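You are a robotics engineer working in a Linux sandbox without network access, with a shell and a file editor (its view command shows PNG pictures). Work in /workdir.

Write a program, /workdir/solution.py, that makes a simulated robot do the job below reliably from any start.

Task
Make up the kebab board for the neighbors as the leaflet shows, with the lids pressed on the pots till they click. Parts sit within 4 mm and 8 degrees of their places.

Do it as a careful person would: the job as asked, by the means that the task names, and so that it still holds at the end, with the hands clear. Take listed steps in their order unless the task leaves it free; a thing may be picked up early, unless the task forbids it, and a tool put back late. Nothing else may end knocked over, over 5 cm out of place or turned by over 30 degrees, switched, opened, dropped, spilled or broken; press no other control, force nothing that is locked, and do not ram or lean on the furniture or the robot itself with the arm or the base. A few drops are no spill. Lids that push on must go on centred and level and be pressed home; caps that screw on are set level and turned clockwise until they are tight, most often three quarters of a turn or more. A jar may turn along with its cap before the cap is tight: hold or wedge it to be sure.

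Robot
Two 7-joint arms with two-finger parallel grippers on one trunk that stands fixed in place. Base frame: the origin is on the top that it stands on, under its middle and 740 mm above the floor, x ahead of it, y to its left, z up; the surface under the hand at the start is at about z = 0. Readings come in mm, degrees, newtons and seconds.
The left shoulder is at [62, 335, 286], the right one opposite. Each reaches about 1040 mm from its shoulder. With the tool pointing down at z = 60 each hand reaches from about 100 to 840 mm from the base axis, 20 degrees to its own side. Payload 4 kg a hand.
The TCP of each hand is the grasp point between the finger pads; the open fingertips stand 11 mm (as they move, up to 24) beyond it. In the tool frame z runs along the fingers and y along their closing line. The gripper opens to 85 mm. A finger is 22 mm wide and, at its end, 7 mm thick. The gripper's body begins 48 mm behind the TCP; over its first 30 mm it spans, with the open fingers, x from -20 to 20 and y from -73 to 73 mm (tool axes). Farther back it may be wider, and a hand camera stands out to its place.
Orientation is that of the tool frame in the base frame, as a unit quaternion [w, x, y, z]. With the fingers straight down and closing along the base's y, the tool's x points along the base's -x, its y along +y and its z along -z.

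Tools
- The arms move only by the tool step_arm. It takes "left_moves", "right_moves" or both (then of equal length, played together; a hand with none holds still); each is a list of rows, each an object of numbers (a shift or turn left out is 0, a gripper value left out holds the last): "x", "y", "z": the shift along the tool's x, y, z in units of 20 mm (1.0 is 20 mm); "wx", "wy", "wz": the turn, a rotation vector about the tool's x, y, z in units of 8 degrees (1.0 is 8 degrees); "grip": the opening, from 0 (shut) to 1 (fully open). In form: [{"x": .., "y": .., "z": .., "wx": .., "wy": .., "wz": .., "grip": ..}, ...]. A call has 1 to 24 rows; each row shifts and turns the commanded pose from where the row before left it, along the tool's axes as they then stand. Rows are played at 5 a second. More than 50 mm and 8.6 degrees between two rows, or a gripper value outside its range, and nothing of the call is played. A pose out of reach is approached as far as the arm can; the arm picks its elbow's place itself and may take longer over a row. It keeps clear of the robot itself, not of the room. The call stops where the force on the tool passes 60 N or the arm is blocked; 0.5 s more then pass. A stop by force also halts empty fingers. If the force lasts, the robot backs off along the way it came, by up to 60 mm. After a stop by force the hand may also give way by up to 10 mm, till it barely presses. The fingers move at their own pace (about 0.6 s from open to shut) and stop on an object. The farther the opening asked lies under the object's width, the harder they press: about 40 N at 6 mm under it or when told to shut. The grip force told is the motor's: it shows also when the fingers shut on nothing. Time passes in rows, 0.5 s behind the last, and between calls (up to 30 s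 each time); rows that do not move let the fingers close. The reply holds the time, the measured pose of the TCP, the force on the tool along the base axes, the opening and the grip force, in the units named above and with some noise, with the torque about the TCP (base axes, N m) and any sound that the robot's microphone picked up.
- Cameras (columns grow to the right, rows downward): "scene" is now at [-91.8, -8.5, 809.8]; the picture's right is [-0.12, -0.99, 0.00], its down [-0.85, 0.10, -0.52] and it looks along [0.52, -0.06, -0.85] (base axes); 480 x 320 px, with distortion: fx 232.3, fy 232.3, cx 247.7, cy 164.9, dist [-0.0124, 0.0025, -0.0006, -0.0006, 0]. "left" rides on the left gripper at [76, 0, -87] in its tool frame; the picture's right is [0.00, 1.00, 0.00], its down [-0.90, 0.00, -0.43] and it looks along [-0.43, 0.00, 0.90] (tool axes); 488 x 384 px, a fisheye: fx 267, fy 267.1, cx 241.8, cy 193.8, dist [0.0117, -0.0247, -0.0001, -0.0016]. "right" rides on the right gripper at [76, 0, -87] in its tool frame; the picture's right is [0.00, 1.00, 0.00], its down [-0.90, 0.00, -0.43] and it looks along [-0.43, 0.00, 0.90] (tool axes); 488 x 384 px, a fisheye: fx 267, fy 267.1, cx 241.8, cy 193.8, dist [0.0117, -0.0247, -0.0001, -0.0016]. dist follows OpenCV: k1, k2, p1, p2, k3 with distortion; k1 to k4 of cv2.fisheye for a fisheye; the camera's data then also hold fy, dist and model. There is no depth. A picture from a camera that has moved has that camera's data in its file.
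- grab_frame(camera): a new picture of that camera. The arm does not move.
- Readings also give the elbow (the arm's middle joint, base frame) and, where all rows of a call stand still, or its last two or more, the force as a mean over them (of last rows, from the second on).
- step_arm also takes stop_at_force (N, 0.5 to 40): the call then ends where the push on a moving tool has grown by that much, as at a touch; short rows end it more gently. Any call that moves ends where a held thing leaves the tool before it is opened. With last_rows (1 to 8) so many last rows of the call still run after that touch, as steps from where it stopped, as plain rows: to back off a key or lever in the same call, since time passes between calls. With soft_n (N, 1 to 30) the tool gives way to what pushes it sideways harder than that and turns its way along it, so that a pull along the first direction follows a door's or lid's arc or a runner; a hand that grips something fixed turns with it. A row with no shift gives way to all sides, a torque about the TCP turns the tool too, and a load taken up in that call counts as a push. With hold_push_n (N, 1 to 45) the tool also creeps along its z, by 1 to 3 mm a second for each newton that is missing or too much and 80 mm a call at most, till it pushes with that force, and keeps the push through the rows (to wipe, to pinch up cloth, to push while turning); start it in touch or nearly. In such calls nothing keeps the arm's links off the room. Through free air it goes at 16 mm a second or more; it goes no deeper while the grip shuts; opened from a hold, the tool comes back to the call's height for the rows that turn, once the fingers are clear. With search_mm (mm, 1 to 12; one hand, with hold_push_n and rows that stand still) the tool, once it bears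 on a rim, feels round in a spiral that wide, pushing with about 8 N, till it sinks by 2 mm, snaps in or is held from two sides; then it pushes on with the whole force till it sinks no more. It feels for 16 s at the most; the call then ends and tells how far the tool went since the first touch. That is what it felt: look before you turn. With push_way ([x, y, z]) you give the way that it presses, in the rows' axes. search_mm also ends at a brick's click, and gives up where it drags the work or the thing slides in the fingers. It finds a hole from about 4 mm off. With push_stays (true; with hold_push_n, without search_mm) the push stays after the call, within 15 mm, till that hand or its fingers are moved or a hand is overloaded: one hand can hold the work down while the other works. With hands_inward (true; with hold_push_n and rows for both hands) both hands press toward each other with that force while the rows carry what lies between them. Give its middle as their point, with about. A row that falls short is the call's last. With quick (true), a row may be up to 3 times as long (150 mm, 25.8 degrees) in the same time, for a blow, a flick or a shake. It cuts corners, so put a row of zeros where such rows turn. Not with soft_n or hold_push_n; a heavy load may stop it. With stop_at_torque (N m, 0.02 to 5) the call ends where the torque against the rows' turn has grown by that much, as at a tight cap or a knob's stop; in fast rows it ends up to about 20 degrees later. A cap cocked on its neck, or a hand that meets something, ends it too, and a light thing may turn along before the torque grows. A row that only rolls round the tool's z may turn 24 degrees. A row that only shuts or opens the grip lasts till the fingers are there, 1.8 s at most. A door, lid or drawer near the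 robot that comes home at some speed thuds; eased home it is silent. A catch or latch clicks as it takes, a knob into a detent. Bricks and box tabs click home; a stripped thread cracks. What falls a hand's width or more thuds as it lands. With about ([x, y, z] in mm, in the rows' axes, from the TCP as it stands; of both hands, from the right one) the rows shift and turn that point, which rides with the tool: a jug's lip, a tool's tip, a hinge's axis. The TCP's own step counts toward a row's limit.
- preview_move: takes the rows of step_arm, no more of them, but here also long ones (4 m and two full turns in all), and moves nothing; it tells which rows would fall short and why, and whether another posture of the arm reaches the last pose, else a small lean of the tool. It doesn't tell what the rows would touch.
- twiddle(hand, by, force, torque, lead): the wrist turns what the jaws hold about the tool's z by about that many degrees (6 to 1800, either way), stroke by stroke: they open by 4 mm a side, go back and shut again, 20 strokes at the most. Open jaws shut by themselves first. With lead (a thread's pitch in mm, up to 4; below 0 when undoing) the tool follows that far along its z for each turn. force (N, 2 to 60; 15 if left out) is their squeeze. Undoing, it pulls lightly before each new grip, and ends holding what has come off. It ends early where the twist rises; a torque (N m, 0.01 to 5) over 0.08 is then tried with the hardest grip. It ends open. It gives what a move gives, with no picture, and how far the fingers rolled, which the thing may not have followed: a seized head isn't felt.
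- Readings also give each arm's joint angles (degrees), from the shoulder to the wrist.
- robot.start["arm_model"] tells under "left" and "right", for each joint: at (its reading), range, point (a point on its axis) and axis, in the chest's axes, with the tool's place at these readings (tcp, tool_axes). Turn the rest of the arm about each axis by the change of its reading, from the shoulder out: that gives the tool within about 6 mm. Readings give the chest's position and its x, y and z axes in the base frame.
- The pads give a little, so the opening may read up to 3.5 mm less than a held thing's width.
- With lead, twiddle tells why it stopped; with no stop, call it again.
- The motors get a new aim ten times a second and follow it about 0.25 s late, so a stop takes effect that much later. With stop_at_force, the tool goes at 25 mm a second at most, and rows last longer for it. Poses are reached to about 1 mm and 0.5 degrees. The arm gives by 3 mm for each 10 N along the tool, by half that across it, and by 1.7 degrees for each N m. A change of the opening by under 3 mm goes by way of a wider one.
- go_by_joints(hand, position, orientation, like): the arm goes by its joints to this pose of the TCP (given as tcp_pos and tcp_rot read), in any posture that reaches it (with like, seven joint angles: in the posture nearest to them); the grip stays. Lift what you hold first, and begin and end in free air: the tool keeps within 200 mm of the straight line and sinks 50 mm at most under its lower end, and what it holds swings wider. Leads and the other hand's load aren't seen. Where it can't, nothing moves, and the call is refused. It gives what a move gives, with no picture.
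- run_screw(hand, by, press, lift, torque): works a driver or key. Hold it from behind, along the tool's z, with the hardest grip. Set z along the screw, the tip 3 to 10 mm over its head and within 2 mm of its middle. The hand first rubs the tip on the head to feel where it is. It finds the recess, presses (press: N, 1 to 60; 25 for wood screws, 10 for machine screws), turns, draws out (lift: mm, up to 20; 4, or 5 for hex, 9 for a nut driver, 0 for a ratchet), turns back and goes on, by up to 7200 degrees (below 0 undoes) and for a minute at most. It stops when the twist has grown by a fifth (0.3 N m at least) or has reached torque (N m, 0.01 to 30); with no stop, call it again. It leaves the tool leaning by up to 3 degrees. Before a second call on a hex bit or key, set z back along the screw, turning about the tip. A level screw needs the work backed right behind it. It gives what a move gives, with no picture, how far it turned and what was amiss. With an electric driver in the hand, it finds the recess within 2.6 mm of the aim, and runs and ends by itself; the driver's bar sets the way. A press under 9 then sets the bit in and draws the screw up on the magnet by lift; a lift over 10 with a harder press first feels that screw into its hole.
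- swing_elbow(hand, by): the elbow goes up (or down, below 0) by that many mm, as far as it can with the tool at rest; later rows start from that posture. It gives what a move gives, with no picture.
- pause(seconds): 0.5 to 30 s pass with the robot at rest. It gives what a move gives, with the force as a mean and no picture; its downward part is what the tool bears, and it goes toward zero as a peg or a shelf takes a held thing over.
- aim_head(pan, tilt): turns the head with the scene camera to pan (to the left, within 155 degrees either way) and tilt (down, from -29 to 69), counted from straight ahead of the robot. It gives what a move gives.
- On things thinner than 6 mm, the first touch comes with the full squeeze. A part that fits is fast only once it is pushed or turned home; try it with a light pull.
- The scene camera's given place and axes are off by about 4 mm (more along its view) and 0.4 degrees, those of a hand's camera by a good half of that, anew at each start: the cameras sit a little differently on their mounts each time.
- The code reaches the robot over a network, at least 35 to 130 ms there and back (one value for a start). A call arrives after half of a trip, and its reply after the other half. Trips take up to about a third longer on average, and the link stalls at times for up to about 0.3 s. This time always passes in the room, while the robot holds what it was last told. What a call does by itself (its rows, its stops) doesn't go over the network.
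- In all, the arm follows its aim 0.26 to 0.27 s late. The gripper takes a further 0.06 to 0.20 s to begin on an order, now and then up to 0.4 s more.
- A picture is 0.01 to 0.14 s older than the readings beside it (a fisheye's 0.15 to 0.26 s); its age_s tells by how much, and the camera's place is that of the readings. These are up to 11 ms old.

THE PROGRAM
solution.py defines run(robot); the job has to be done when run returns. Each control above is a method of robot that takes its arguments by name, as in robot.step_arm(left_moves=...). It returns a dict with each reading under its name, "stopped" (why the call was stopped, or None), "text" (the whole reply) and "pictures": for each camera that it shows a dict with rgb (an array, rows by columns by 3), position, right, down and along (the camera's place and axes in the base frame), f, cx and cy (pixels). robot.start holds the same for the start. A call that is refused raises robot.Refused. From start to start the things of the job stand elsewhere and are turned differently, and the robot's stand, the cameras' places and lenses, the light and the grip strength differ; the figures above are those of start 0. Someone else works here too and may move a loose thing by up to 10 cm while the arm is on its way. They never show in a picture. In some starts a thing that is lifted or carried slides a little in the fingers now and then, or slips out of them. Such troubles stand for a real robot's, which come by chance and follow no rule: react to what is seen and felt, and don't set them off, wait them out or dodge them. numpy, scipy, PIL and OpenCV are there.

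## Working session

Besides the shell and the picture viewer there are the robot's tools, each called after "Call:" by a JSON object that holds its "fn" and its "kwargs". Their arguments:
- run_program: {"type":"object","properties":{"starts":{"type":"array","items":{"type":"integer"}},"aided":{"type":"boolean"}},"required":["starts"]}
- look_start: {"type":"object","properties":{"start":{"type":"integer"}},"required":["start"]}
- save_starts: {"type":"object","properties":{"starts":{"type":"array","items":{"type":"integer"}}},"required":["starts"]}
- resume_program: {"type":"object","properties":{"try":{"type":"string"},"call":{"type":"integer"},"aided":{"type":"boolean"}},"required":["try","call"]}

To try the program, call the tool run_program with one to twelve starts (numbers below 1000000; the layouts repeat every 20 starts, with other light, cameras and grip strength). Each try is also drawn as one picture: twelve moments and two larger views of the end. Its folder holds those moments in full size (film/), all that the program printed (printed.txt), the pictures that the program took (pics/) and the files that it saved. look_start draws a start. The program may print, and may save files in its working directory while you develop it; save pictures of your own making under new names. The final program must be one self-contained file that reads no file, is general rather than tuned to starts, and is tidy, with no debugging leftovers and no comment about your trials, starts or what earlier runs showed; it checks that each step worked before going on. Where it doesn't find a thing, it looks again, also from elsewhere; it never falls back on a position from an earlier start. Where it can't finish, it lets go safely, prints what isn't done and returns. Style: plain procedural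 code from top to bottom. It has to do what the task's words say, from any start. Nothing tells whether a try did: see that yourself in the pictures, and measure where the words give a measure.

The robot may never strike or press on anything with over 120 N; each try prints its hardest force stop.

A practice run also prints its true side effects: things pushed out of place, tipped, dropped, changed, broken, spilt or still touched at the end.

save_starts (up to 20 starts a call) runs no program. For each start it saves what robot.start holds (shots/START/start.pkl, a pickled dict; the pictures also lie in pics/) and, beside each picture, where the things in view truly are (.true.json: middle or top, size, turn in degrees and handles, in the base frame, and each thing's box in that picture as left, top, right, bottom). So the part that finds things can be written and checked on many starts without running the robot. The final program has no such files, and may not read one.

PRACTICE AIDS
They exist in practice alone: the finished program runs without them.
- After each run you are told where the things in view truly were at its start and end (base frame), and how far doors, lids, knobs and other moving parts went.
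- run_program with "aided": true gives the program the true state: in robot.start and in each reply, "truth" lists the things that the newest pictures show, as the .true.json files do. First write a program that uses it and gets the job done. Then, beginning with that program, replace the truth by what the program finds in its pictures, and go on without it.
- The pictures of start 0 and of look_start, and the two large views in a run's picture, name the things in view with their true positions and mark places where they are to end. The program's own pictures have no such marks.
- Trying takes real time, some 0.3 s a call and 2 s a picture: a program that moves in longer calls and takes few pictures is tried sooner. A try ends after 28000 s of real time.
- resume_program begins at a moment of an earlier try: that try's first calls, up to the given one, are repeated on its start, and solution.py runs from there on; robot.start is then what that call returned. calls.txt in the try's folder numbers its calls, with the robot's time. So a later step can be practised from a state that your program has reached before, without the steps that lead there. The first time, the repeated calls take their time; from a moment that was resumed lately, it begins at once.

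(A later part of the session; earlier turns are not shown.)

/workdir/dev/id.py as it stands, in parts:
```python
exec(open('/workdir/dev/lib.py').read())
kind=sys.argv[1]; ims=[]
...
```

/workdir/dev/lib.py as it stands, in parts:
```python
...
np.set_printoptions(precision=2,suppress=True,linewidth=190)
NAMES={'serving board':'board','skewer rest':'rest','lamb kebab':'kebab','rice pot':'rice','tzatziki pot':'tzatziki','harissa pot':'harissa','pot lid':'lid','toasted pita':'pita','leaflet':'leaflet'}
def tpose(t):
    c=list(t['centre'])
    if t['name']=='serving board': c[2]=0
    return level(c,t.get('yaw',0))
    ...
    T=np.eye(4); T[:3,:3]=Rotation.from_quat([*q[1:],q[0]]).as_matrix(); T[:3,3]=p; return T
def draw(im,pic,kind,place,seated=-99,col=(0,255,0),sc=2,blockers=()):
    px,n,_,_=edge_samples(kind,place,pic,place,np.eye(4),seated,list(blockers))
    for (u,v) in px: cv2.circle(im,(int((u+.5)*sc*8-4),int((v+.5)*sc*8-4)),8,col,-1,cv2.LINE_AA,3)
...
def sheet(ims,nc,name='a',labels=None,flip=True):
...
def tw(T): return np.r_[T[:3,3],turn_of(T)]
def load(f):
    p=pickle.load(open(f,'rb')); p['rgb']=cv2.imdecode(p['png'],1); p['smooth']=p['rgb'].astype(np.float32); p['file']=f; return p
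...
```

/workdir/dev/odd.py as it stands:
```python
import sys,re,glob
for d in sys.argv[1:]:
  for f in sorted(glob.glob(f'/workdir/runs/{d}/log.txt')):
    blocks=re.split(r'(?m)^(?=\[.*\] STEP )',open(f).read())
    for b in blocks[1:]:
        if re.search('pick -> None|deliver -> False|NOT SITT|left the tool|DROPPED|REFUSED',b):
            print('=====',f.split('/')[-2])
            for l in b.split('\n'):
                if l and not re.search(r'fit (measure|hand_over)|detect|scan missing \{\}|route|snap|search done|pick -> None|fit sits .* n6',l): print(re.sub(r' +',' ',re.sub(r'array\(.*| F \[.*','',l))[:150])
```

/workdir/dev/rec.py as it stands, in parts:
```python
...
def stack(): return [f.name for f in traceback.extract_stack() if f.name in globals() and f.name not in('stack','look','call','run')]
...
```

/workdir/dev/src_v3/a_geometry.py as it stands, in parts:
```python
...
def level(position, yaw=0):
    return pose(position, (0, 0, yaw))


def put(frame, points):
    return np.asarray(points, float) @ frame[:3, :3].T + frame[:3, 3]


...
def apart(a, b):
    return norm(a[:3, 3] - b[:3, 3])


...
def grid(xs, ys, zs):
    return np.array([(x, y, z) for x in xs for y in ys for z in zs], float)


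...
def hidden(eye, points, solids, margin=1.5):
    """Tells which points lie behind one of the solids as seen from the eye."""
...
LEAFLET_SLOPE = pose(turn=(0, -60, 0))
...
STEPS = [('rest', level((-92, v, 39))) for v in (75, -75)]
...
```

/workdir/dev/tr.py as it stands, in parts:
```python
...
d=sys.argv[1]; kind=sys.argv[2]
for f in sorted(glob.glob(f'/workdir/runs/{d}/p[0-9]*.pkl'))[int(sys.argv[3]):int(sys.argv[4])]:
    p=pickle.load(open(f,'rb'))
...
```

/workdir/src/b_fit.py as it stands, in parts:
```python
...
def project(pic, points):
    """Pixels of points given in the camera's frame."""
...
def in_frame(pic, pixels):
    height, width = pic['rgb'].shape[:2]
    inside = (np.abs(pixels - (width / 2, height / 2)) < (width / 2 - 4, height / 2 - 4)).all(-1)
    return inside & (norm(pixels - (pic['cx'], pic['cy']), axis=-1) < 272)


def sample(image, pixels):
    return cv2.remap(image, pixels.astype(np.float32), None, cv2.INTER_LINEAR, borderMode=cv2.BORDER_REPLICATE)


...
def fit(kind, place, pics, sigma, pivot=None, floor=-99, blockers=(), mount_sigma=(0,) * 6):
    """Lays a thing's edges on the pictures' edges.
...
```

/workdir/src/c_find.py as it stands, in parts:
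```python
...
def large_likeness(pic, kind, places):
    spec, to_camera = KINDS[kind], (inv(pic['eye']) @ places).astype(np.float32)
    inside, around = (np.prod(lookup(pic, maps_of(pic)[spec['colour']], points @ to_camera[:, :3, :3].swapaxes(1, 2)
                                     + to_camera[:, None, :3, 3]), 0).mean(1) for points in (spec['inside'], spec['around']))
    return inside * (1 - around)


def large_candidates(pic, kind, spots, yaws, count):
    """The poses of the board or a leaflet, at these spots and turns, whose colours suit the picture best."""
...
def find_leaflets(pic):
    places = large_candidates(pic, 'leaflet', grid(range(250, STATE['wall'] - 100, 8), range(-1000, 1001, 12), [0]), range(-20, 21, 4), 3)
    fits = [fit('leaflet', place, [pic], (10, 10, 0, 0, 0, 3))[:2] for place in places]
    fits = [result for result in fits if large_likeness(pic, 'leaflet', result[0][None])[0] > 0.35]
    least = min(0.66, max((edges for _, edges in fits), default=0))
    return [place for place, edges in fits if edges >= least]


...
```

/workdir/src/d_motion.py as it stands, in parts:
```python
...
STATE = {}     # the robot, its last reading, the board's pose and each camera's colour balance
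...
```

```bash
cd /workdir && cat > dev/err.py <<'EOF'
exec(open('/workdir/dev/lib.py').read())
R={}
for d in sorted(sum([glob.glob(f'/workdir/runs/{a}_*') for a in sys.argv[1:]],[])):
    fs=sorted(glob.glob(d+'/p[0-9]*.pkl')); T={}
    for f in fs[-6:]:
        p=pickle.load(open(f,'rb'))
        for t in p['truth']: T[t['name'],tuple(t['centre'])]=t
    if p['stack'][1:2]!=['review'] and 'review' not in p['stack']: continue
    B=p['board']; row=[]
    for s,(k,P) in enumerate(STEPS):
        P=B@P; c=[t for t in T.values() if NAMES.get(t['name'])==k]
        if not c: continue
        t=min(c,key=lambda t:apart(tpose(t),P)); e=put(inv(P),t['centre']); R.setdefault(k,[]).append(e)
        if k=='kebab': row.append(e[0])
    print(d[-11:],np.array(row).round(1))
for k,e in R.items():
    e=np.array(e); e=e[norm(e,axis=1)<8]; print(k,len(e),'mean',e.mean(0),'sd',e.std(0),'max',np.sort(norm(e,axis=1))[-4:])
EOF
python dev/err.py 015 016 017 019 020
```

```text
016_start20 [ 0.4 -1.2  0.3 -0.3]
016_start21 [ 0.2  1.  -2.3  0.5]
017_start22 [0.3 1.  1.7 0.4]
017_start23 [2.3 2.2 1.  3.9]
017_start24 [-1.1  0.5  0.1  0.7]
019_start28 [-0.1 -0.4 -0.7 -1. ]
019_start29 [0.3 0.6 0.9 0.2]
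019_start30 [ 0.9  0.9 -0.1 -0.1]
019_start31 [-0.4 -0.6 -2.7 -0.7]
019_start32 [ 1.   1.3  0.6 -0.1]
019_start33 [-1.3 -0.1  0.  -0.8]
019_start34 [0.1 1.1 1.  0.9]
019_start35 [1.5 2.9 0.3 0.7]
019_start36 [-0.8 -0.5  0.8  0.1]
019_start37 [-0.7 -0.7 -0.8 -0.8]
019_start38 [ 1.3 -0.   0.7  0.4]
019_start39 [1.7 0.1 2.7 2.1]
020_start40 [-1.4  0.2  1.7  3.3]
020_start41 [0.5 0.5 0.5 0.4]
020_start42 [0.3 0.9 0.5 1.1]
020_start43 [-0.2  0.4 -0.   1.5]
020_start44 [ 0.6  0.2  0.8 -0.5]
020_start45 [ 0.2  0.1  0.9 -0.2]
020_start46 [0.8 1.  0.2 0.5]
020_start47 [-0.7  1.6 -1.2  0.2]
rest 50 mean [0.3  0.08 0.  ] sd [0.5  0.75 0.  ] max [1.55 1.6  1.72 2.24]
kebab 100 mean [ 0.38 -0.25  0.  ] sd [1.04 0.5  0.  ] max [2.69 2.93 3.29 3.91]
rice 25 mean [0.02 0.36 0.  ] sd [0.74 0.72 0.  ] max [1.61 1.66 1.77 1.8 ]
tzatziki 25 mean [ 0.02 -0.03  0.  ] sd [0.81 0.82 0.  ] max [1.62 1.65 1.89 2.9 ]
harissa 25 mean [ 0.21 -0.02  0.  ] sd [0.82 0.96 0.  ] max [1.75 1.78 1.88 2.08]
lid 75 mean [0.08 0.1  0.  ] sd [0.79 0.86 0.  ] max [1.88 1.89 2.08 2.9 ]
pita 74 mean [ 0.18 -0.    0.  ] sd [0.64 0.7  0.  ] max [1.55 1.78 1.91 2.05]
```

```bash
cd /workdir && grep -h "fit refit kebab n1" runs/0{15,16,17,19,20}_*/log.txt | head -5; grep -h "fit sits kebab" runs/020_start40/log.txt | cut -c1-170; python dev/odd.py 020_start40 020_start42 020_start43 020_start47 | grep -vE "fit refit|feel free|truth|grasp -> True|pick -> \(|fit sits|lower early [0-9]\.|lower early -|deliver -> True" | cut -c1-130 | head -150
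```

```text
[125 t253 p30]   fit refit kebab n1 q 0.68 v 1.00 moved [ 0.2 -0.1 -0.2  0.   0.   0. ] err [-0.8  0.7  0.3] tilt 0/0
[152 t294 p35]   fit refit kebab n1 q 0.67 v 1.00 moved [ 0.2 -0.4 -0.2  0.   0.   0. ] err [-0.1 -0.5 -0. ] tilt 0/0
[179 t333 p40]   fit refit kebab n1 q 0.66 v 1.00 moved [-0.  -0.3 -0.   0.   0.  -0.1] err [ 0.1 -0.2 -0.9] tilt 0/0
[209 t374 p46]   fit refit kebab n1 q 0.67 v 1.00 moved [0.  0.  0.2 0.  0.  0. ] err [-0.6  0.  -0.7] tilt 0/0
[115 t241 p27]   fit refit kebab n1 q 0.68 v 1.00 moved [-0.2 -0.3  0.1  0.   0.   0.1] err [-0.3  0.5 -0.7] tilt 0/0
[214 t433 p45]   fit sits kebab n1 q 0.66 v 0.90 moved [-0.9  0.3 -0.6  0.   0.4 -0.2] err [ 0.4  0.3 -0.6] tilt 0/10
[241 t476 p50]   fit sits kebab n1 q 0.62 v 0.85 moved [-0.2  0.3 -0.8 -0.   0.1  0.5] err [-0.   0.1 -0.8] tilt 0/1
[306 t604 p63]   fit sits kebab n1 q 0.63 v 0.90 moved [ 0.9 -0.  -0.3 -0.   0.4 -0.1] err [-0.4  0.1 -0.3] tilt 0/70
[333 t643 p68]   fit sits kebab n1 q 0.62 v 0.85 moved [ 0.2 -0.1 -1.4 -0.  -1.4  0.3] err [-2.4 -0.3 -1.4] tilt 1/119
[786 t1421 p155]   fit sits kebab n6 q 0.66 v 0.75 moved [-1.1 -0.2  0.2  0.   0.  -0. ] err [ 0.3 -0.3  0.2] tilt 0/9
[786 t1421 p155]   fit sits kebab n6 q 0.67 v 0.78 moved [ 0.2 -0.2  0.3  0.   0.2 -0.1] err [-0.  -0.2  0.3] tilt 0/0
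[786 t1421 p155]   fit sits kebab n6 q 0.63 v 0.71 moved [ 1.3 -0.1  0.5  0.   0.2 -0. ] err [-0.5 -0.1  0.5] tilt 0/70
[786 t1421 p155]   fit sits kebab n6 q 0.63 v 0.49 moved [ 2.2 -0.1 -0.1  0.   0.3 -0. ] err [-1.1 -0.1 -0.1] tilt 0/119
===== 020_start40
[153 t301 p34] STEP 2 kebab
[153 t301 p34] choose kebab [318. 396. 16.] t0 y-17 e0.75 c0.94 cost 15 left lean 10 w 29 
[167 t326 p36] do_step/pick/play !! heard: thud
[168 t329 p36] DROPPED kebab
[168 t329 p36] LOST left kebab [341.4 340.9 153.4]
[171 t332 p36] SEARCH kebab [341.4 340.9 153.4]
[187 t379 p40] IDENTIFY kebab [304.2 320.8 30.8] 3 -> ['kebab [303. 322. 17.] t0 y-11 e0.64 c0.83']
[187 t379 p40] choose kebab [333. 446. 16.] t0 y-18 e0.72 c0.92 cost 10 left lean 0 w 29 
===== 020_start40
[241 t476 p50] STEP 4 kebab
[241 t476 p50] choose kebab [305. 355. 16.] t0 y-5 e0.73 c0.83 cost 297 left lean 16 w 29 
[250 t498 p52] feel touch [ -1.4 -10.1 -33.9] at [333.7 359.6 44.6]
[253 t501 p52] grasp -> False gap 84.8
[262 t513 p55] IDENTIFY kebab [305.3 355. 16. ] 3 -> ['kebab [306. 354. 17.] t0 y-5 e0.70 c0.87']
[262 t513 p55] choose kebab [306. 354. 17.] t0 y-5 e0.70 c0.87 cost 355 left lean 16 w 29 
[262 t513 p55] DRAG kebab [306. 354. 17.] t0 y-5 e0.70 c0.87
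[266 t530 p55] feel touch [ -5.8 -3.4 -25.1] at [310.7 357.6 56.4]
[270 t538 p55] dragged to [306.1 382.1 31.5]
[279 t550 p58] IDENTIFY kebab [306.1 382.1 31.5] 3 -> ['kebab [303. 362. 18.] t0 y-4 e0.67 c0.86']
[279 t550 p58] choose kebab [303. 362. 18.] t0 y-4 e0.67 c0.86 cost 205 left lean 16 w 29 
===== 020_start40
[333 t643 p68] STEP 6 rice
[333 t643 p68] choose rice [ 310. -380. 21.] t0 y73 e0.73 c0.74 cost 21 left lean 10 w 52.2 
[347 t669 p70] do_step/pick/play !! heard: thud
[348 t672 p70] DROPPED rice
[348 t672 p70] LOST left rice [ 290.8 -305.1 170.1]
[351 t676 p70] SEARCH rice [ 290.8 -305.1 170.1]
[365 t705 p74] IDENTIFY rice [ 294.2 -305. 26.3] 3 -> ['rice [ 290. -307. 21.] t0 y175 e0.75 c0.72']
[365 t705 p74] choose rice [ 290. -307. 21.] t0 y175 e0.75 c0.72 cost 24 right lean 10 w 52.2 
===== 020_start40
[392 t753 p79] STEP 7 tzatziki
[392 t753 p79] choose tzatziki [ 325. -257. 21.] t0 y-159 e0.78 c0.76 cost 11 right lean 10 w 52.2 
[405 t775 p81] do_step/pick/play !! heard: thud
[406 t778 p81] DROPPED tzatziki
[406 t778 p81] LOST right tzatziki [ 348.6 -231.1 144. ]
[409 t781 p81] SEARCH tzatziki [ 348.6 -231.1 144. ]
[421 t800 p85] IDENTIFY tzatziki [ 288. -472.5 63.1] 3 -> ['tzatziki(F) [ 276. -507. 24.] t82 y21 e0.68 c0.88']
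[421 t800 p85] choose tzatziki(F) [ 276. -507. 24.] t82 y21 e0.68 c0.88 cost 50 right lean 30 w 49 RELAY
[433 t828 p87] HAND OVER right
[433 t828 p87] meeting cost 10
[452 t864 p90] handed -> left
===== 020_start40
[536 t992 p106] STEP 10 lid
[536 t992 p106] choose lid [ 629. -355. 5.] t0 y78 e0.85 c0.83 cost 12 right lean 10 w 58.7 
[550 t1016 p108] do_step/pick/play !! heard: thud
[551 t1018 p108] DROPPED lid
[551 t1018 p108] LOST right lid [ 600.5 -340. 127. ]
[554 t1022 p108] SEARCH lid [ 600.5 -340. 127. ]
[569 t1062 p112] IDENTIFY lid [ 612.3 -349.4 5. ] 3 -> ['lid(F) [ 612. -349. 6.] t0 y25 e0.87 c0.87']
[569 t1062 p112] choose lid(F) [ 612. -349. 6.] t0 y25 e0.87 c0.87 cost 11 right lean 10 w 58.7 
===== 020_start40
[608 t1128 p120] STEP 11 lid
[608 t1128 p120] choose lid [ 166. -290. 5.] t0 y-144 e0.89 c0.86 cost 50 left lean 10 w 58.7 
[624 t1162 p122] do_step/pick/play !! heard: thud
[625 t1165 p122] DROPPED lid
[625 t1165 p122] LOST left lid [ 150.8 -309.6 123.7]
[628 t1168 p122] SEARCH lid [ 150.8 -309.6 123.7]
[642 t1202 p126] IDENTIFY lid [ 159.3 -293.5 7.6] 3 -> ['lid [ 160. -293. 5.] t0 y-49 e0.90 c0.88']
[642 t1202 p126] choose lid [ 160. -293. 5.] t0 y-49 e0.90 c0.88 cost 37 left lean 20 w 58.7 
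===== 020_start42
[57 t146 p16] STEP 0 rest
[57 t146 p16] choose rest [441. 550. 31.] t0 y82 e0.76 c0.85 cost 8 left lean 0 w 8 
[76 t190 p19] do_step/pick/play !! heard: thud
[77 t193 p19] DROPPED rest
[77 t193 p19] LOST left rest [434.3 548.6 153.5]
[80 t197 p19] SEARCH rest [434.3 548.6 153.5]
[92 t218 p23] IDENTIFY rest [457.2 550. 23.8] 3 -> ['rest(F) [457. 550. 25.] t77 y-98 e0.68 c0.81']
[92 t218 p23] choose rest [480. 545. 31.] t0 y82 e0.67 c0.74 cost 11 left lean 0 w 8 
[105 t271 p26] grasp -> False gap 85.1
[114 t288 p29] IDENTIFY rest [480.2 544.8 31. ] 3 -> ['rest(F) [486. 544. 30.] t21 y82 e0.65 c0.75']
[114 t288 p29] choose rest(F) [486. 544. 30.] t21 y82 e0.65 c0.75 cost 6 left lean 21 w 8 
===== 020_start42
[151 t364 p37] STEP 1 rest
[151 t364 p37] choose rest(F) [457. 550. 25.] t77 y-98 e0.68 c0.81 cost 140 left lean 13 w 46 RELAY
[164 t387 p39] grasp -> False gap 84.9
[173 t403 p42] IDENTIFY rest [457. 549.6 24.7] 3 -> ['rest(F) [480. 548. 22.] t90 y-98 e0.71 c0.67']
[173 t403 p42] choose rest(F) [480. 548. 22.] t90 y-98 e0.71 c0.67 cost 42 left lean 0 w 46 RELAY
[185 t440 p44] HAND OVER left
[185 t440 p44] meeting cost 13
[204 t476 p47] handed -> right
[205 t476 p47] do_step/pick/play !! heard: thud
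[206 t479 p47] DROPPED rest
[206 t479 p47] LOST right rest [362.7 -19.9 248.7]
[209 t482 p47] SEARCH rest [362.7 -19.9 248.7]
[222 t507 p51] IDENTIFY rest [359.6 3.7 30.4] 3 -> ['rest(F) [359. 3. 32.] t90 y6 e0.72 c0.84']
[222 t507 p51] choose rest(F) [359. 3. 32.] t90 y6 e0.72 c0.84 cost 32 left lean 0 w 46 RELAY
[237 t556 p53] HAND OVER left
[237 t556 p53] meeting cost 12
[255 t589 p56] handed -> right
===== 020_start42
[395 t839 p82] STEP 6 rice
[395 t839 p82] choose rice [124. -25. 21.] t0 y167 e0.71 c0.74 cost 15 left lean 10 w 52.2 
[408 t862 p84] do_step/pick/play !! heard: thud
[409 t865 p84] DROPPED rice
[409 t865 p84] LOST left rice [106. -23.7 144.5]
[412 t868 p84] SEARCH rice [106. -23.7 144.5]
[425 t891 p88] IDENTIFY rice [137.8 -34.5 23.8] 3 -> ['rice [136. -34. 21.] t0 y70 e0.73 c0.76']
[425 t891 p88] choose rice [136. -34. 21.] t0 y70 e0.73 c0.76 cost 15 left lean 10 w 52.2 
[437 t920 p90] do_step/pick/pick/move !! stopped in row 3 (left hand): the held thing left the tool; the commanded pose is now the
[437 t922 p90] LOST left rice [147.6 -31.7 145.1]
[440 t925 p90] SEARCH rice [147.6 -31.7 145.1]
[453 t949 p94] IDENTIFY rice [159.1 -73.1 25.8] 3 -> ['rice(F) [159. -73. 25.] t83 y-159 e0.70 c0.72']
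[453 t949 p94] choose rice(F) [159. -73. 25.] t83 y-159 e0.70 c0.72 cost 47 left lean 0 w 49 RELAY
[466 t980 p96] HAND OVER left
[466 t980 p96] meeting cost 33
[483 t1011 p99] handed -> right
===== 020_start42
[508 t1049 p105] STEP 7 tzatziki
[508 t1049 p105] choose tzatziki [ 189. -131. 21.] t0 y-36 e0.68 c0.82 cost 19 right lean 10 w 52.2 
[521 t1071 p107] do_step/pick/play !! heard: thud
[522 t1074 p107] DROPPED tzatziki
[522 t1074 p107] LOST right tzatziki [208.3 -91.4 143.4]
[525 t1078 p107] SEARCH tzatziki [208.3 -91.4 143.4]
[537 t1100 p111] IDENTIFY tzatziki [ 196.6 -120.6 23.4] 3 -> ['tzatziki(F) [ 197. -122. 20.] t0 y-96 e0.72 c0.80']
[537 t1100 p111] choose tzatziki(F) [ 197. -122. 20.] t0 y-96 e0.72 c0.80 cost 13 right lean 10 w 52.2 
===== 020_start42
[721 t1385 p145] STEP 13 pita
[721 t1385 p145] choose pita [ 482. -208. 47.] t0 y88 e0.79 c0.92 cost 12 left lean 10 w 9 
[739 t1412 p148] DROPPED pita
[739 t1412 p148] LOST left pita [ 478.8 -179.6 180.4]
[742 t1415 p148] SEARCH pita [ 478.8 -179.6 180.4]
[758 t1449 p152] IDENTIFY pita [ 475.4 -244.2 42.2] 3 -> ['pita(F) [ 477. -225. 48.] t57 y-95 e0.70 c0.78']
[758 t1449 p152] choose pita(F) [ 477. -225. 48.] t57 y-95 e0.70 c0.78 cost 51 right lean 57 w 9 
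===== 020_start42
[796 t1518 p160] STEP 14 pita
[796 t1518 p160] choose pita [ 479. -308. 47.] t0 y88 e0.78 c0.92 cost 5 right lean 0 w 9 
[804 t1528 p162] scan missing {'pita': 1}
[804 t1528 p162] SEARCH pita [ 479.3 -308. 47. ]
[816 t1547 p166] IDENTIFY pita [ 469.5 -314.5 45.9] 3 -> ['pita(F) [ 470. -315. 49.] t29 y96 e0.70 c0.88']
[816 t1547 p166] choose pita(F) [ 470. -315. 49.] t29 y96 e0.70 c0.88 cost 8 right lean 29 w 9 
[831 t1579 p168] DROPPED pita
[831 t1579 p168] LOST right pita [ 415.7 -376.2 175.1]
[834 t1582 p168] SEARCH pita [ 415.7 -376.2 175.1]
[846 t1604 p172] IDENTIFY pita [ 445.7 -360.9 22.9] 3 -> ['pita(F) [ 445. -362. 14.] t71 y90 e0.74 c0.98']
[846 t1604 p172] choose pita(F) [ 445. -362. 14.] t71 y90 e0.74 c0.98 cost 212 right lean 21 w 68 RELAY
[858 t1640 p174] HAND OVER right
[858 t1640 p174] meeting cost 112
[876 t1669 p177] handed -> left
[920 t1746 p189] end; cpu 317 wall 2668
===== 020_start43
[262 t494 p54] STEP 7 tzatziki
[262 t494 p54] choose tzatziki [ 207. -307. 21.] t0 y-18 e0.70 c0.71 cost 9 left lean 0 w 52.2 
[275 t522 p56] do_step/pick/play !! heard: thud
[276 t524 p56] DROPPED tzatziki
[276 t524 p56] LOST left tzatziki [ 218.6 -311.9 142.1]
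[279 t528 p56] SEARCH tzatziki [ 218.6 -311.9 142.1]
[294 t558 p60] IDENTIFY tzatziki [ 219.9 -294.3 30.1] 3 -> ['tzatziki [ 223. -298. 21.] t0 y-170 e0.71 c0.81']
[294 t558 p60] choose tzatziki [ 223. -298. 21.] t0 y-170 e0.71 c0.81 cost 40 left lean 0 w 52.2 
===== 020_start43
```

```bash
cd /workdir && cat > dev/kb.py <<'EOF'
exec(open('/workdir/dev/lib.py').read())
rows=[]
for d in sorted(sum([glob.glob(f'/workdir/runs/{a}_*') for a in sys.argv[1:]],[])):
    ps=[pickle.load(open(f,'rb')) for f in sorted(glob.glob(d+'/p[0-9]*.pkl'))]
    for i,p in enumerate(ps):
        if p['step'] in (2,3,4,5) and p['stack'][-1]=='do_step' and ps[i-1]['stack'][-2:]==['lower','measure']:
            S=p['board']@STEPS[p['step']][1]; o=[]
            near=lambda q,P:min([t for t in q['truth'] if t['name']=='lamb kebab'],key=lambda t:apart(tpose(t),P))
            for q in ps[i-2:i]:
                L=q['held'][q['camera']]; P=q['tool']@L['in_hand']; t=near(q,P); o.append(((t['centre']-P[:3,3])@S[:3,:3])[[0,2]])
            g=ps[i-3]; t=near(g,L['pose']); e0=((t['centre']-L['pose'][:3,3])@L['pose'][:3,0])
            e=put(inv(S),near(p,S)['centre'])
            lean=np.degrees(np.arcsin(q['tool'][:3,2]@S[:3,0]))
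            rows.append((abs(e[0]),'%s p%d step %d  grasp %.1f  held %s %s  final %.1f lean %.0f inhand %s w %.1f'%(d[-11:],i,p['step'],e0,o[0].round(1),o[1].round(1),e[0],lean,L['in_hand'][:3,3].round(),L['width']),e0,o[0][0],o[1][0],e[0],lean))
for r in sorted(rows)[::-1][:16]: print(r[1])
a=np.array([r[2:] for r in rows]); print(len(a),a.mean(0),a.std(0)); print(np.corrcoef(a.T))
EOF
python dev/kb.py 016 017 019 020
```

```text
020_start40 p67 step 5  grasp 2.3  held [2.7 3.8] [3.2 3.4]  final 2.6 lean -10 inhand [ 1.  0. 16.] w 28.0
019_start35 p33 step 3  grasp 0.3  held [-0.1  0.3] [0.  0.7]  final 2.3 lean 0 inhand [ 2.  0. 12.] w 29.0
019_start39 p60 step 4  grasp 1.1  held [0.4 1.2] [1.5 1. ]  final 1.9 lean -10 inhand [-1.  0. 15.] w 29.8
020_start43 p48 step 5  grasp 1.3  held [0.9 1.7] [0.5 1. ]  final 1.9 lean -20 inhand [ 4.  0. 15.] w 29.4
020_start44 p33 step 2  grasp 0.1  held [ 0.8 -0. ] [0.6 0.5]  final 1.7 lean 0 inhand [-1.  0. 14.] w 29.2
017_start23 p55 step 5  grasp 1.5  held [1.2 1.3] [1.2 1.2]  final 1.7 lean -20 inhand [ 4.  0. 16.] w 29.4
016_start21 p44 step 5  grasp 0.1  held [0.2 0.2] [0.6 0.2]  final 1.6 lean -0 inhand [-0. -0. 21.] w 28.0
019_start36 p52 step 4  grasp 0.9  held [0.7 0.3] [0.8 1.2]  final 1.4 lean 0 inhand [-1.  0. 13.] w 29.2
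017_start22 p54 step 4  grasp 0.8  held [0.2 0.3] [0.4 0.2]  final 1.4 lean 0 inhand [ 1.  0. 16.] w 29.2
017_start27 p68 step 2  grasp 0.8  held [0.2 1. ] [0.2 0.5]  final 1.4 lean -0 inhand [-0.  0. 13.] w 29.5
020_start47 p45 step 3  grasp -0.6  held [0.6 1.9] [0.1 1.1]  final 1.4 lean 0 inhand [ 0.  0. 14.] w 28.9
020_start40 p62 step 4  grasp 1.1  held [1.3 0.9] [1.2 0.6]  final 1.4 lean 0 inhand [-2.  0. 22.] w 27.3
016_start21 p34 step 3  grasp 0.4  held [ 0.5 -0.2] [0.7 0.1]  final 1.3 lean 0 inhand [ 1.  0. 13.] w 29.1
020_start45 p40 step 4  grasp 0.3  held [1.2 1.2] [1.1 0.6]  final 1.3 lean -10 inhand [ 2.  0. 15.] w 29.6
020_start40 p44 step 2  grasp 0.8  held [0.6 1.5] [0.7 1.3]  final -1.3 lean 0 inhand [ 1.  0. 12.] w 29.3
020_start47 p50 step 4  grasp 0.5  held [-0.   1.8] [0.4 1.5]  final -1.3 lean 0 inhand [-0.  0. 12.] w 29.1
104 [ 0.31  0.34  0.39  0.46 -5.05] [0.53 0.57 0.57 0.77 7.35]
[[ 1.    0.62  0.63  0.37 -0.09]
 [ 0.62  1.    0.69  0.41 -0.13]
 [ 0.63  0.69  1.    0.4  -0.07]
 [ 0.37  0.41  0.4   1.   -0.11]
 [-0.09 -0.13 -0.07 -0.11  1.  ]]
```

```bash
cd /workdir && cat > dev/kb2.py <<'EOF'
exec(open('/workdir/dev/lib.py').read())
for a in sys.argv[1:]:
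    d=f'/workdir/runs/{a}'; ps=[pickle.load(open(f,'rb')) for f in sorted(glob.glob(d+'/p[0-9]*.pkl'))]
    B=ps[-1]['board']; last=None; print(a)
    for i,p in enumerate(ps):
        if p['step'] is None: continue
        o=[]
        for s in range(6):
            k,P=STEPS[s]; S=B@P; c=[t for t in p['truth'] if NAMES.get(t['name'])==k and apart(tpose(t),S)<8]
            o.append((round(put(inv(B),c[0]['centre'])[1]-P[1,3],1),c[0]['tilt']) if c else (last[s] if last else None))
        if o!=last: print('  p%d t%.0f step %d'%(i,p['t'],p['step']),p['stack'][-2:],*['%s/%s'%x if x else '-' for x in o],' board',tw(inv(B)@p['board'])[[0,1,5]])
        last=o
EOF
python dev/kb2.py 017_start23 019_start31 016_start21 019_start35 019_start39 2>&1 | cut -c1-170
```

```text
017_start23
  p14 t139 step 0 ['pick', 'pick'] - - - - - -  board [-0.02  1.19  0.04]
  p18 t182 step 0 ['job', 'do_step'] 1.1/0 - - - - -  board [0.65 1.81 0.06]
  p29 t302 step 1 ['job', 'do_step'] 1.1/0 2.1/0 - - - -  board [-0.67  1.   -0.06]
  p34 t344 step 2 ['job', 'do_step'] 1.1/1 2.1/0 2.3/0 - - -  board [0.26 1.24 0.09]
  p37 t380 step 3 ['glance', 'view'] 1.1/0 2.1/0 2.3/0 - - -  board [0.26 1.24 0.09]
  p45 t439 step 3 ['job', 'do_step'] 1.1/0 2.1/0 2.3/1 2.2/25 - -  board [ 0.16  1.41 -0.02]
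  p50 t478 step 4 ['job', 'do_step'] 1.1/0 2.1/0 2.3/1 2.2/25 1.0/2 -  board [-0.03  1.65  0.04]
  p55 t514 step 5 ['job', 'do_step'] 1.1/0 2.1/0 1.3/1 2.2/25 1.0/2 3.9/0  board [ 0.17  2.06 -0.04]
  p81 t747 step 9 ['job', 'do_step'] 1.1/0 2.1/0 2.3/1 2.2/25 1.0/2 3.9/0  board [ 0.09  0.93 -0.22]
019_start31
  p17 t172 step 0 ['do_step', 'pick'] - - - - - -  board [-0.07 -0.54  0.25]
  p21 t216 step 0 ['job', 'do_step'] -0.4/0 - - - - -  board [ 0.36 -0.33  0.21]
  p26 t265 step 1 ['job', 'do_step'] -0.4/0 -1.4/0 - - - -  board [ 0.05 -0.15  0.26]
  p31 t311 step 2 ['job', 'do_step'] -0.6/0 -1.7/0 -0.4/1 - - -  board [ 0.35 -0.87  0.24]
  p37 t370 step 3 ['job', 'do_step'] -0.6/0 -1.7/0 -0.4/1 -0.6/7 - -  board [ 0.09 -0.07  0.19]
  p42 t429 step 4 ['job', 'do_step'] -0.6/0 -1.5/0 -0.4/1 -0.6/7 -1.7/0 -  board [-0.31 -1.01 -0.14]
  p47 t473 step 5 ['job', 'do_step'] -0.6/0 -1.5/0 -0.4/1 -0.6/7 -2.5/1 -0.7/3  board [-0.43 -1.08 -0.07]
  p72 t682 step 9 ['job', 'do_step'] -0.6/0 -1.5/0 -0.4/1 -0.6/7 -2.7/1 -0.7/3  board [ 0.22 -0.18  0.05]
016_start21
  p15 t140 step 0 ['do_step', 'pick'] - - - - - -  board [-0.25 -0.04 -0.3 ]
  p19 t176 step 0 ['job', 'do_step'] -0.6/0 - - - - -  board [-0.21 -0.18  0.01]
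  p24 t226 step 1 ['job', 'do_step'] -0.6/0 -0.7/0 - - - -  board [-0.03 -0.13 -0.14]
  p29 t268 step 2 ['job', 'do_step'] -0.6/0 -0.7/1 0.2/1 - - -  board [ 0.   -0.17  0.03]
  p34 t309 step 3 ['job', 'do_step'] -0.6/0 -0.7/0 0.2/2 0.9/2 - -  board [-0.26 -0.34  0.02]
  p39 t346 step 4 ['job', 'do_step'] -0.6/0 -0.7/0 0.2/2 0.9/2 -1.3/1 -  board [-0.1  -0.28  0.05]
  p44 t400 step 5 ['job', 'do_step'] -0.6/0 -0.7/0 0.2/2 1.0/2 -2.3/26 0.5/4  board [-0.01 -1.83 -0.26]
019_start35
  p14 t142 step 0 ['do_step', 'pick'] - - - - - -  board [0.39 0.65 0.08]
  p18 t182 step 0 ['job', 'do_step'] 1.6/0 - - - - -  board [ 0.79  1.25 -0.03]
  p23 t237 step 1 ['job', 'do_step'] 1.6/0 0.6/0 - - - -  board [ 0.58  0.83 -0.16]
  p28 t280 step 2 ['job', 'do_step'] 1.6/0 0.6/0 1.5/0 - - -  board [ 0.65  0.57 -0.07]
  p33 t323 step 3 ['job', 'do_step'] 1.6/0 0.6/0 1.5/0 2.9/8 - -  board [ 0.52  0.59 -0.04]
  p38 t364 step 4 ['job', 'do_step'] 1.6/0 0.6/0 1.5/0 2.9/8 0.3/6 -  board [ 0.62  0.68 -0.  ]
  p43 t419 step 5 ['job', 'do_step'] 1.6/0 0.6/0 1.5/0 2.9/8 0.3/6 0.7/1  board [ 0.57  0.58 -0.05]
019_start39
  p16 t142 step 0 ['do_step', 'pick'] - - - - - -  board [ 0.26  0.18 -0.25]
  p22 t195 step 0 ['job', 'do_step'] 0.9/0 - - - - -  board [ 0.    0.17 -0.27]
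  p42 t391 step 1 ['job', 'do_step'] 0.9/0 0.9/0 - - - -  board [-0.19  0.36 -0.17]
  p50 t461 step 2 ['job', 'do_step'] 0.9/0 0.9/0 1.7/1 - - -  board [ 0.5   0.48 -0.22]
  p55 t503 step 3 ['job', 'do_step'] 0.9/0 0.9/0 1.7/1 0.1/2 - -  board [ 0.05  0.52 -0.25]
  p60 t540 step 4 ['job', 'do_step'] 0.9/0 0.9/0 1.7/1 1.1/1 2.7/2 -  board [ 0.13  0.48 -0.14]
  p65 t578 step 5 ['job', 'do_step'] 0.9/0 0.9/0 1.7/1 0.1/2 2.7/1 2.1/1  board [ 0.87  0.48 -0.3 ]
```

```bash
cd /workdir && cat > dev/kb3.py <<'EOF'
exec(open('/workdir/dev/lib.py').read())
R={};Bs=[]
for d in sorted(sum([glob.glob(f'/workdir/runs/{a}_*') for a in sys.argv[1:]],[])):
    ps=[pickle.load(open(f,'rb')) for f in sorted(glob.glob(d+'/p[0-9]*.pkl'))]
    B=ps[10]['board']; tb=[t for t in ps[0]['truth'] if 'board' in t['name']][0]; Bs.append(put(inv(B),tb['centre'])[:2])
    B=level((B[:3,3]+np.clip(B[:3,3],np.array(tb['centre'])-.5,np.array(tb['centre'])+.5)*3)/4*(1,1,0),np.degrees(np.arctan2(B[1,0],B[0,0])))
    for i,p in enumerate(ps):
        if p['step'] is not None and p['stack'][-1]=='do_step' and ps[i-1]['stack'][-2:]==['lower','measure']:
            k,P=STEPS[p['step']]; S=B@P
            t=min([t for t in p['truth'] if NAMES.get(t['name'])==k],key=lambda t:apart(tpose(t),S))
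            e=put(inv(S),t['centre'])[:2]; b=put(inv(S),(p['board']@P)[:3,3])[:2]; b1=put(inv(S),(ps[i-1]['board']@P)[:3,3])[:2]
            if norm(e)<8: R.setdefault(k,[]).append(np.r_[e,b,b1])
print('calib board err sd',np.std(Bs,0),np.abs(Bs).max(0))
for k,a in R.items():
    a=np.array(a); print(k,len(a),'err mean',a[:,:2].mean(0),'sd',a[:,:2].std(0),'max',np.sort(norm(a[:,:2],axis=1))[-3:],'| seat est sd',a[:,2:4].std(0),'max',np.abs(a[:,2:4]).max(0),'first',a[:,4:].std(0),'| err-est sd',(a[:,:2]-a[:,2:4]).std(0))
EOF
python dev/kb3.py 015 016 017 019 020
```

```text
calib board err sd [0.25 0.25] [0.7  0.65]
rest 54 err mean [-0.19 -0.07] sd [0.77 0.57] max [1.61 1.72 2.38] | seat est sd [0.42 0.33] max [1.06 0.77] first [0.4  0.38] | err-est sd [0.83 0.51]
kebab 104 err mean [ 0.31 -0.21] sd [0.86 0.46] max [2.23 2.33 2.85] | seat est sd [0.39 0.24] max [1.91 0.6 ] first [0.4  0.25] | err-est sd [0.77 0.45]
rice 26 err mean [0.28 0.15] sd [0.51 0.73] max [1.62 1.77 1.83] | seat est sd [0.43 0.26] max [1.   0.45] first [0.34 0.24] | err-est sd [0.65 0.73]
tzatziki 25 err mean [0.09 0.1 ] sd [0.6  0.75] max [1.47 1.55 1.6 ] | seat est sd [0.34 0.39] max [1.   1.09] first [0.25 0.33] | err-est sd [0.51 0.8 ]
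harissa 25 err mean [ 0.19 -0.29] sd [0.68 0.76] max [1.64 1.69 1.78] | seat est sd [0.38 0.3 ] max [0.99 0.69] first [0.41 0.27] | err-est sd [0.9  0.62]
lid 75 err mean [0.08 0.09] sd [0.8  0.96] max [2.07 2.13 2.34] | seat est sd [0.3  0.29] max [0.85 0.79] first [0.31 0.28] | err-est sd [0.84 0.98]
pita 75 err mean [0.15 0.02] sd [0.56 0.86] max [1.76 1.78 2.6 ] | seat est sd [0.3  0.53] max [0.78 1.29] first [0.27 0.51] | err-est sd [0.6  0.71]
```

View /workdir/runs/020_start46/film.png

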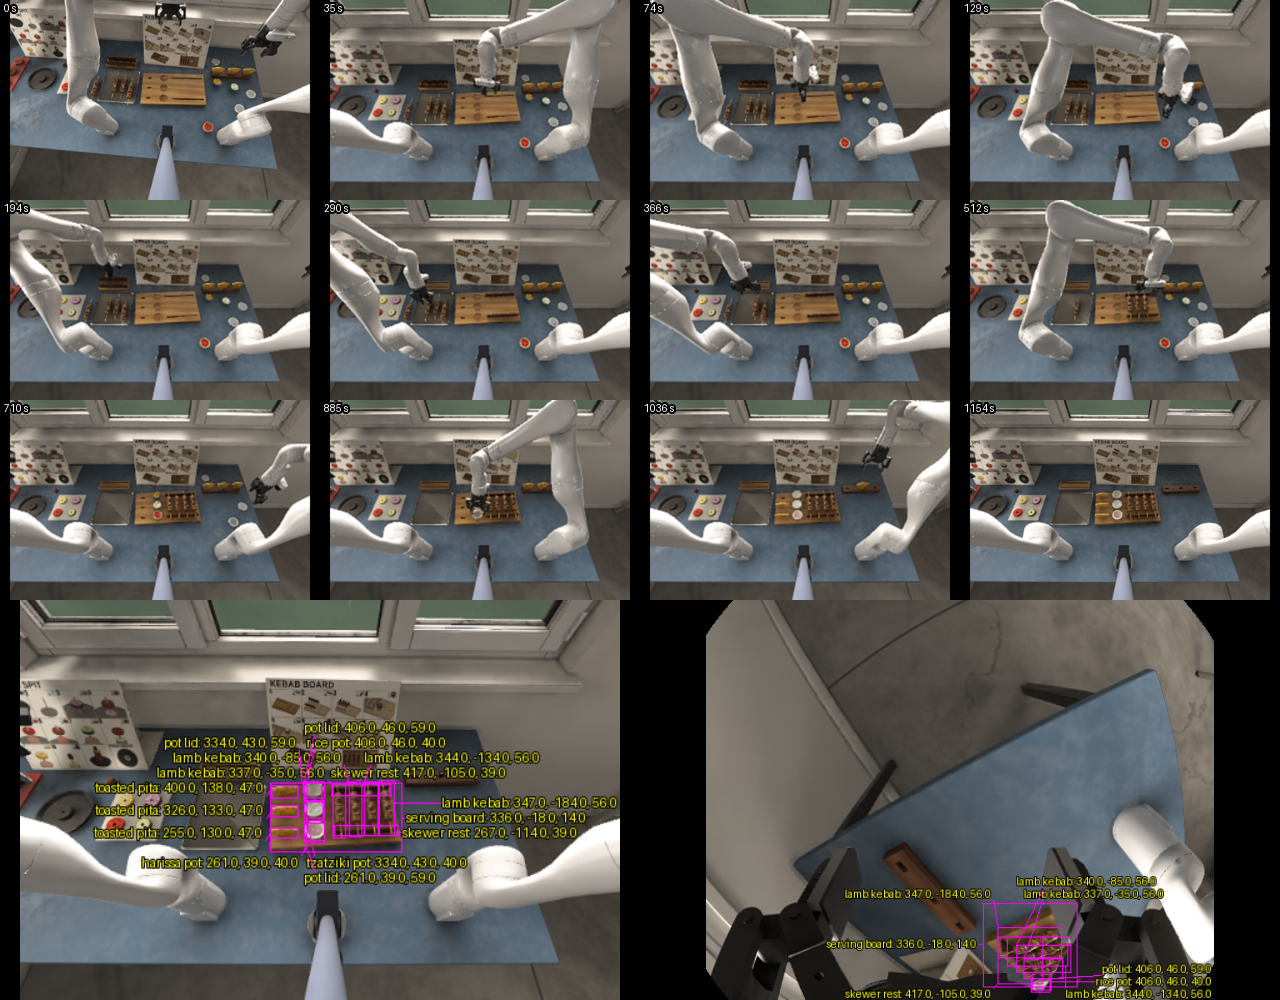

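```bash
cd /workdir && ls runs/020_start46 | grep -v '^p[0-9]' ; ls runs/020_start46/film; ls shots | head -30; ls shots/6 shots/6/pics 2>/dev/null
```

```text
calls.pkl
calls.txt
film
film.png
log.txt
pics
printed.txt
solution.py
00_0s.png
01_35s.png
02_74s.png
03_129s.png
04_194s.png
05_290s.png
06_366s.png
07_512s.png
08_710s.png
09_885s.png
10_1036s.png
11_1154s.png
0
1
10
11
12
13
14
15
16
17
18
19
2
3
4
5
6
7
8
9
shots/6:
pics
start.pkl

shots/6/pics:
000_left.json
000_left.png
000_left.true.json
000_right.json
000_right.png
000_right.true.json
000_scene.json
000_scene.png
000_scene.true.json
```

```bash
cd /workdir && cat > dev/lf.py <<'EOF'
exec(open('/workdir/dev/lib.py').read())
ims=[];lab=[];big_=[]
for d in sorted(glob.glob('/workdir/runs/01[679]_*')):
    fs=sorted(glob.glob(d+'/p[0-9]*.pkl')); ps=[pickle.load(open(f,'rb')) for f in fs]
    p0=load(fs[0]); STATE.update(balance=ps[10]['white'],wall=ps[10]['wall']); B=ps[10]['board']
    L=min(find_leaflets(p0),key=lambda P:abs(P[1,3]-B[1,3])); F=L@LEAFLET_SLOPE
    a,b=np.meshgrid(np.linspace(210,-210,840),np.linspace(306,0,612)); pts=put(F,np.stack([b,a,0*a],-1))
    best=np.zeros(a.shape); out=np.zeros((*a.shape,3))
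    sc=[]
    for i,p in enumerate(ps[1:],1):
        e=p['eye'][:3,3]; c=put(F,(60,-120,0)); v=e-c; px=project(p,put(inv(p['eye']),pts[::30,::30]))
        w=in_frame(p,px)*~hidden(e,pts[::30,::30],p['blockers'][:5],4)*np.maximum((e-pts[::30,::30])@F[:3,2],0)/norm(e-pts[::30,::30],axis=-1)**3
        sc.append((w.sum(),i))
    for _,i in sorted(sc)[::-1][:8]:
        p=load(fs[i]); e=p['eye'][:3,3]; px=project(p,put(inv(p['eye']),pts))
        w=in_frame(p,px)*~hidden(e,pts,p['blockers'][:5],8)*np.maximum((e-pts)@F[:3,2],0)/norm(e-pts,axis=-1)**3
        m=w>best*1.3; out[m]=sample(p['smooth'],px)[m]; best[m]=w[m]
    out=(out/np.percentile(out,90)*230).clip(0,255).astype(np.uint8)
    ims.append(cv2.resize(out,(385,280),interpolation=cv2.INTER_AREA)); lab.append(d[-2:]); big_.append(out)
sheet(ims,4,labels=lab); sheet(big_[:4],2,'b')
EOF
python dev/lf.py
```

```text
Traceback (most recent call last):
  File "/workdir/dev/lf.py", line 12, in <module>
    w=in_frame(p,px)*~hidden(e,pts[::30,::30],p['blockers'][:5],4)*np.maximum((e-pts[::30,::30])@F[:3,2],0)/norm(e-pts[::30,::30],axis=-1)**3
      ~~~~~~~~^^^^^^
  File "/workdir/src/b_fit.py", line 23, in in_frame
    height, width = pic['rgb'].shape[:2]
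                    ~~~^^^^^^^
KeyError: 'rgb'
```

View /workdir/out/a.png

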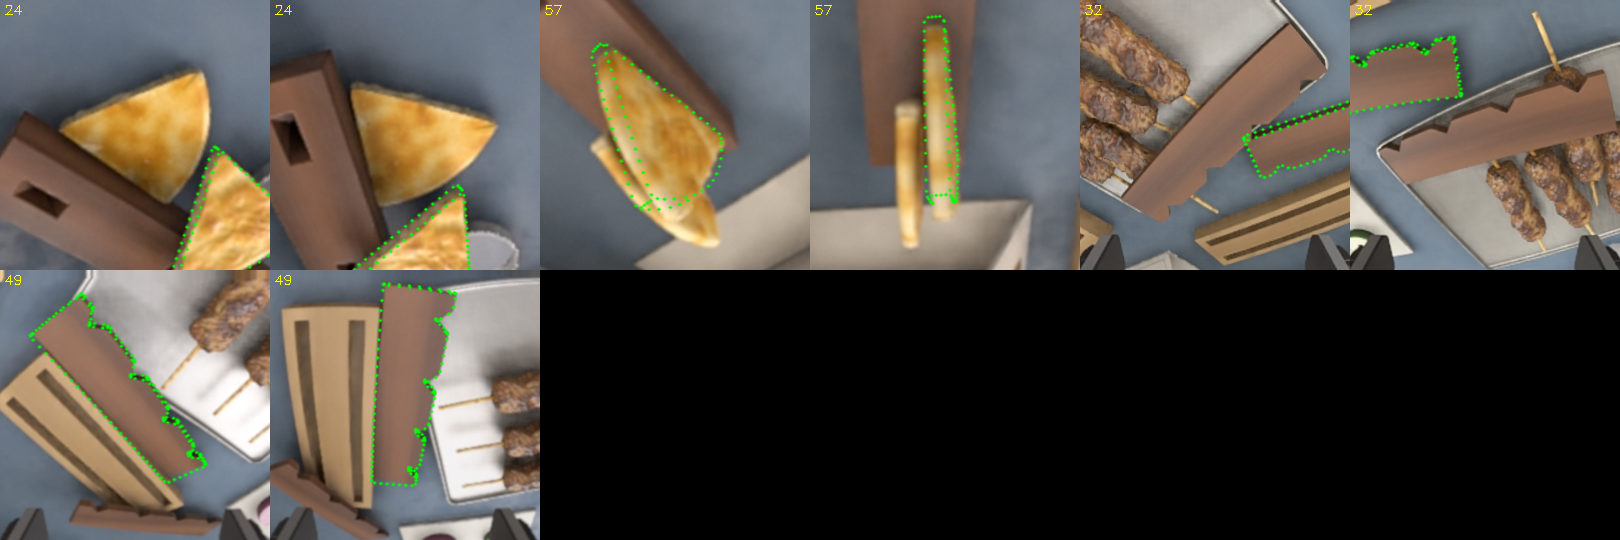

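```bash
cd /workdir && sed -i "s/ps=\[pickle.load(open(f,'rb')) for f in fs\]/ps=[dict(pickle.load(open(f,'rb')),rgb=np.zeros((384,488,1),np.uint8)) for f in fs]/" dev/lf.py && python dev/lf.py && echo done
```

```text
/workdir/dev/lf.py:18: RuntimeWarning: divide by zero encountered in divide
  out=(out/np.percentile(out,90)*230).clip(0,255).astype(np.uint8)
/workdir/dev/lf.py:18: RuntimeWarning: invalid value encountered in divide
  out=(out/np.percentile(out,90)*230).clip(0,255).astype(np.uint8)
/workdir/dev/lf.py:18: RuntimeWarning: invalid value encountered in cast
  out=(out/np.percentile(out,90)*230).clip(0,255).astype(np.uint8)
Traceback (most recent call last):
  File "/workdir/dev/lf.py", line 6, in <module>
    L=min(find_leaflets(p0),key=lambda P:abs(P[1,3]-B[1,3])); F=L@LEAFLET_SLOPE
ValueError: min() iterable argument is empty
```

```bash
cd /workdir && cat > dev/lf2.py <<'EOF'
exec(open('/workdir/dev/lib.py').read())
for d in sorted(glob.glob('/workdir/runs/01[5679]_*')+glob.glob('/workdir/runs/020_*')):
    fs=sorted(glob.glob(d+'/p[0-9]*.pkl')); q=pickle.load(open(fs[10],'rb')); p0=load(fs[0]); STATE.update(balance=q['white'],wall=q['wall'])
    places = large_candidates(p0, 'leaflet', grid(range(250, STATE['wall'] - 100, 8), range(-1000, 1001, 12), [0]), range(-20, 21, 4), 3)
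    fits = [fit('leaflet', place, [p0], (10, 10, 0, 0, 0, 3))[:2] for place in places]
    print(d[-11:],'wall',q['wall'],'used',len(q['leaflets']),'board y %.0f'%q['board'][1,3],*['| %s e%.2f c%.2f'%(P[:2,3].round(),e,large_likeness(p0,'leaflet',P[None])[0]) for P,e in fits],[t['centre'][:2] for t in p0['truth'] if 'leaf' in t['name']])
EOF
python dev/lf2.py
```

```text
Traceback (most recent call last):
  File "/workdir/dev/lf2.py", line 3, in <module>
    fs=sorted(glob.glob(d+'/p[0-9]*.pkl')); q=pickle.load(open(fs[10],'rb')); p0=load(fs[0]); STATE.update(balance=q['white'],wall=q['wall'])
                                                                                                                                   ~^^^^^^^^
KeyError: 'wall'
```

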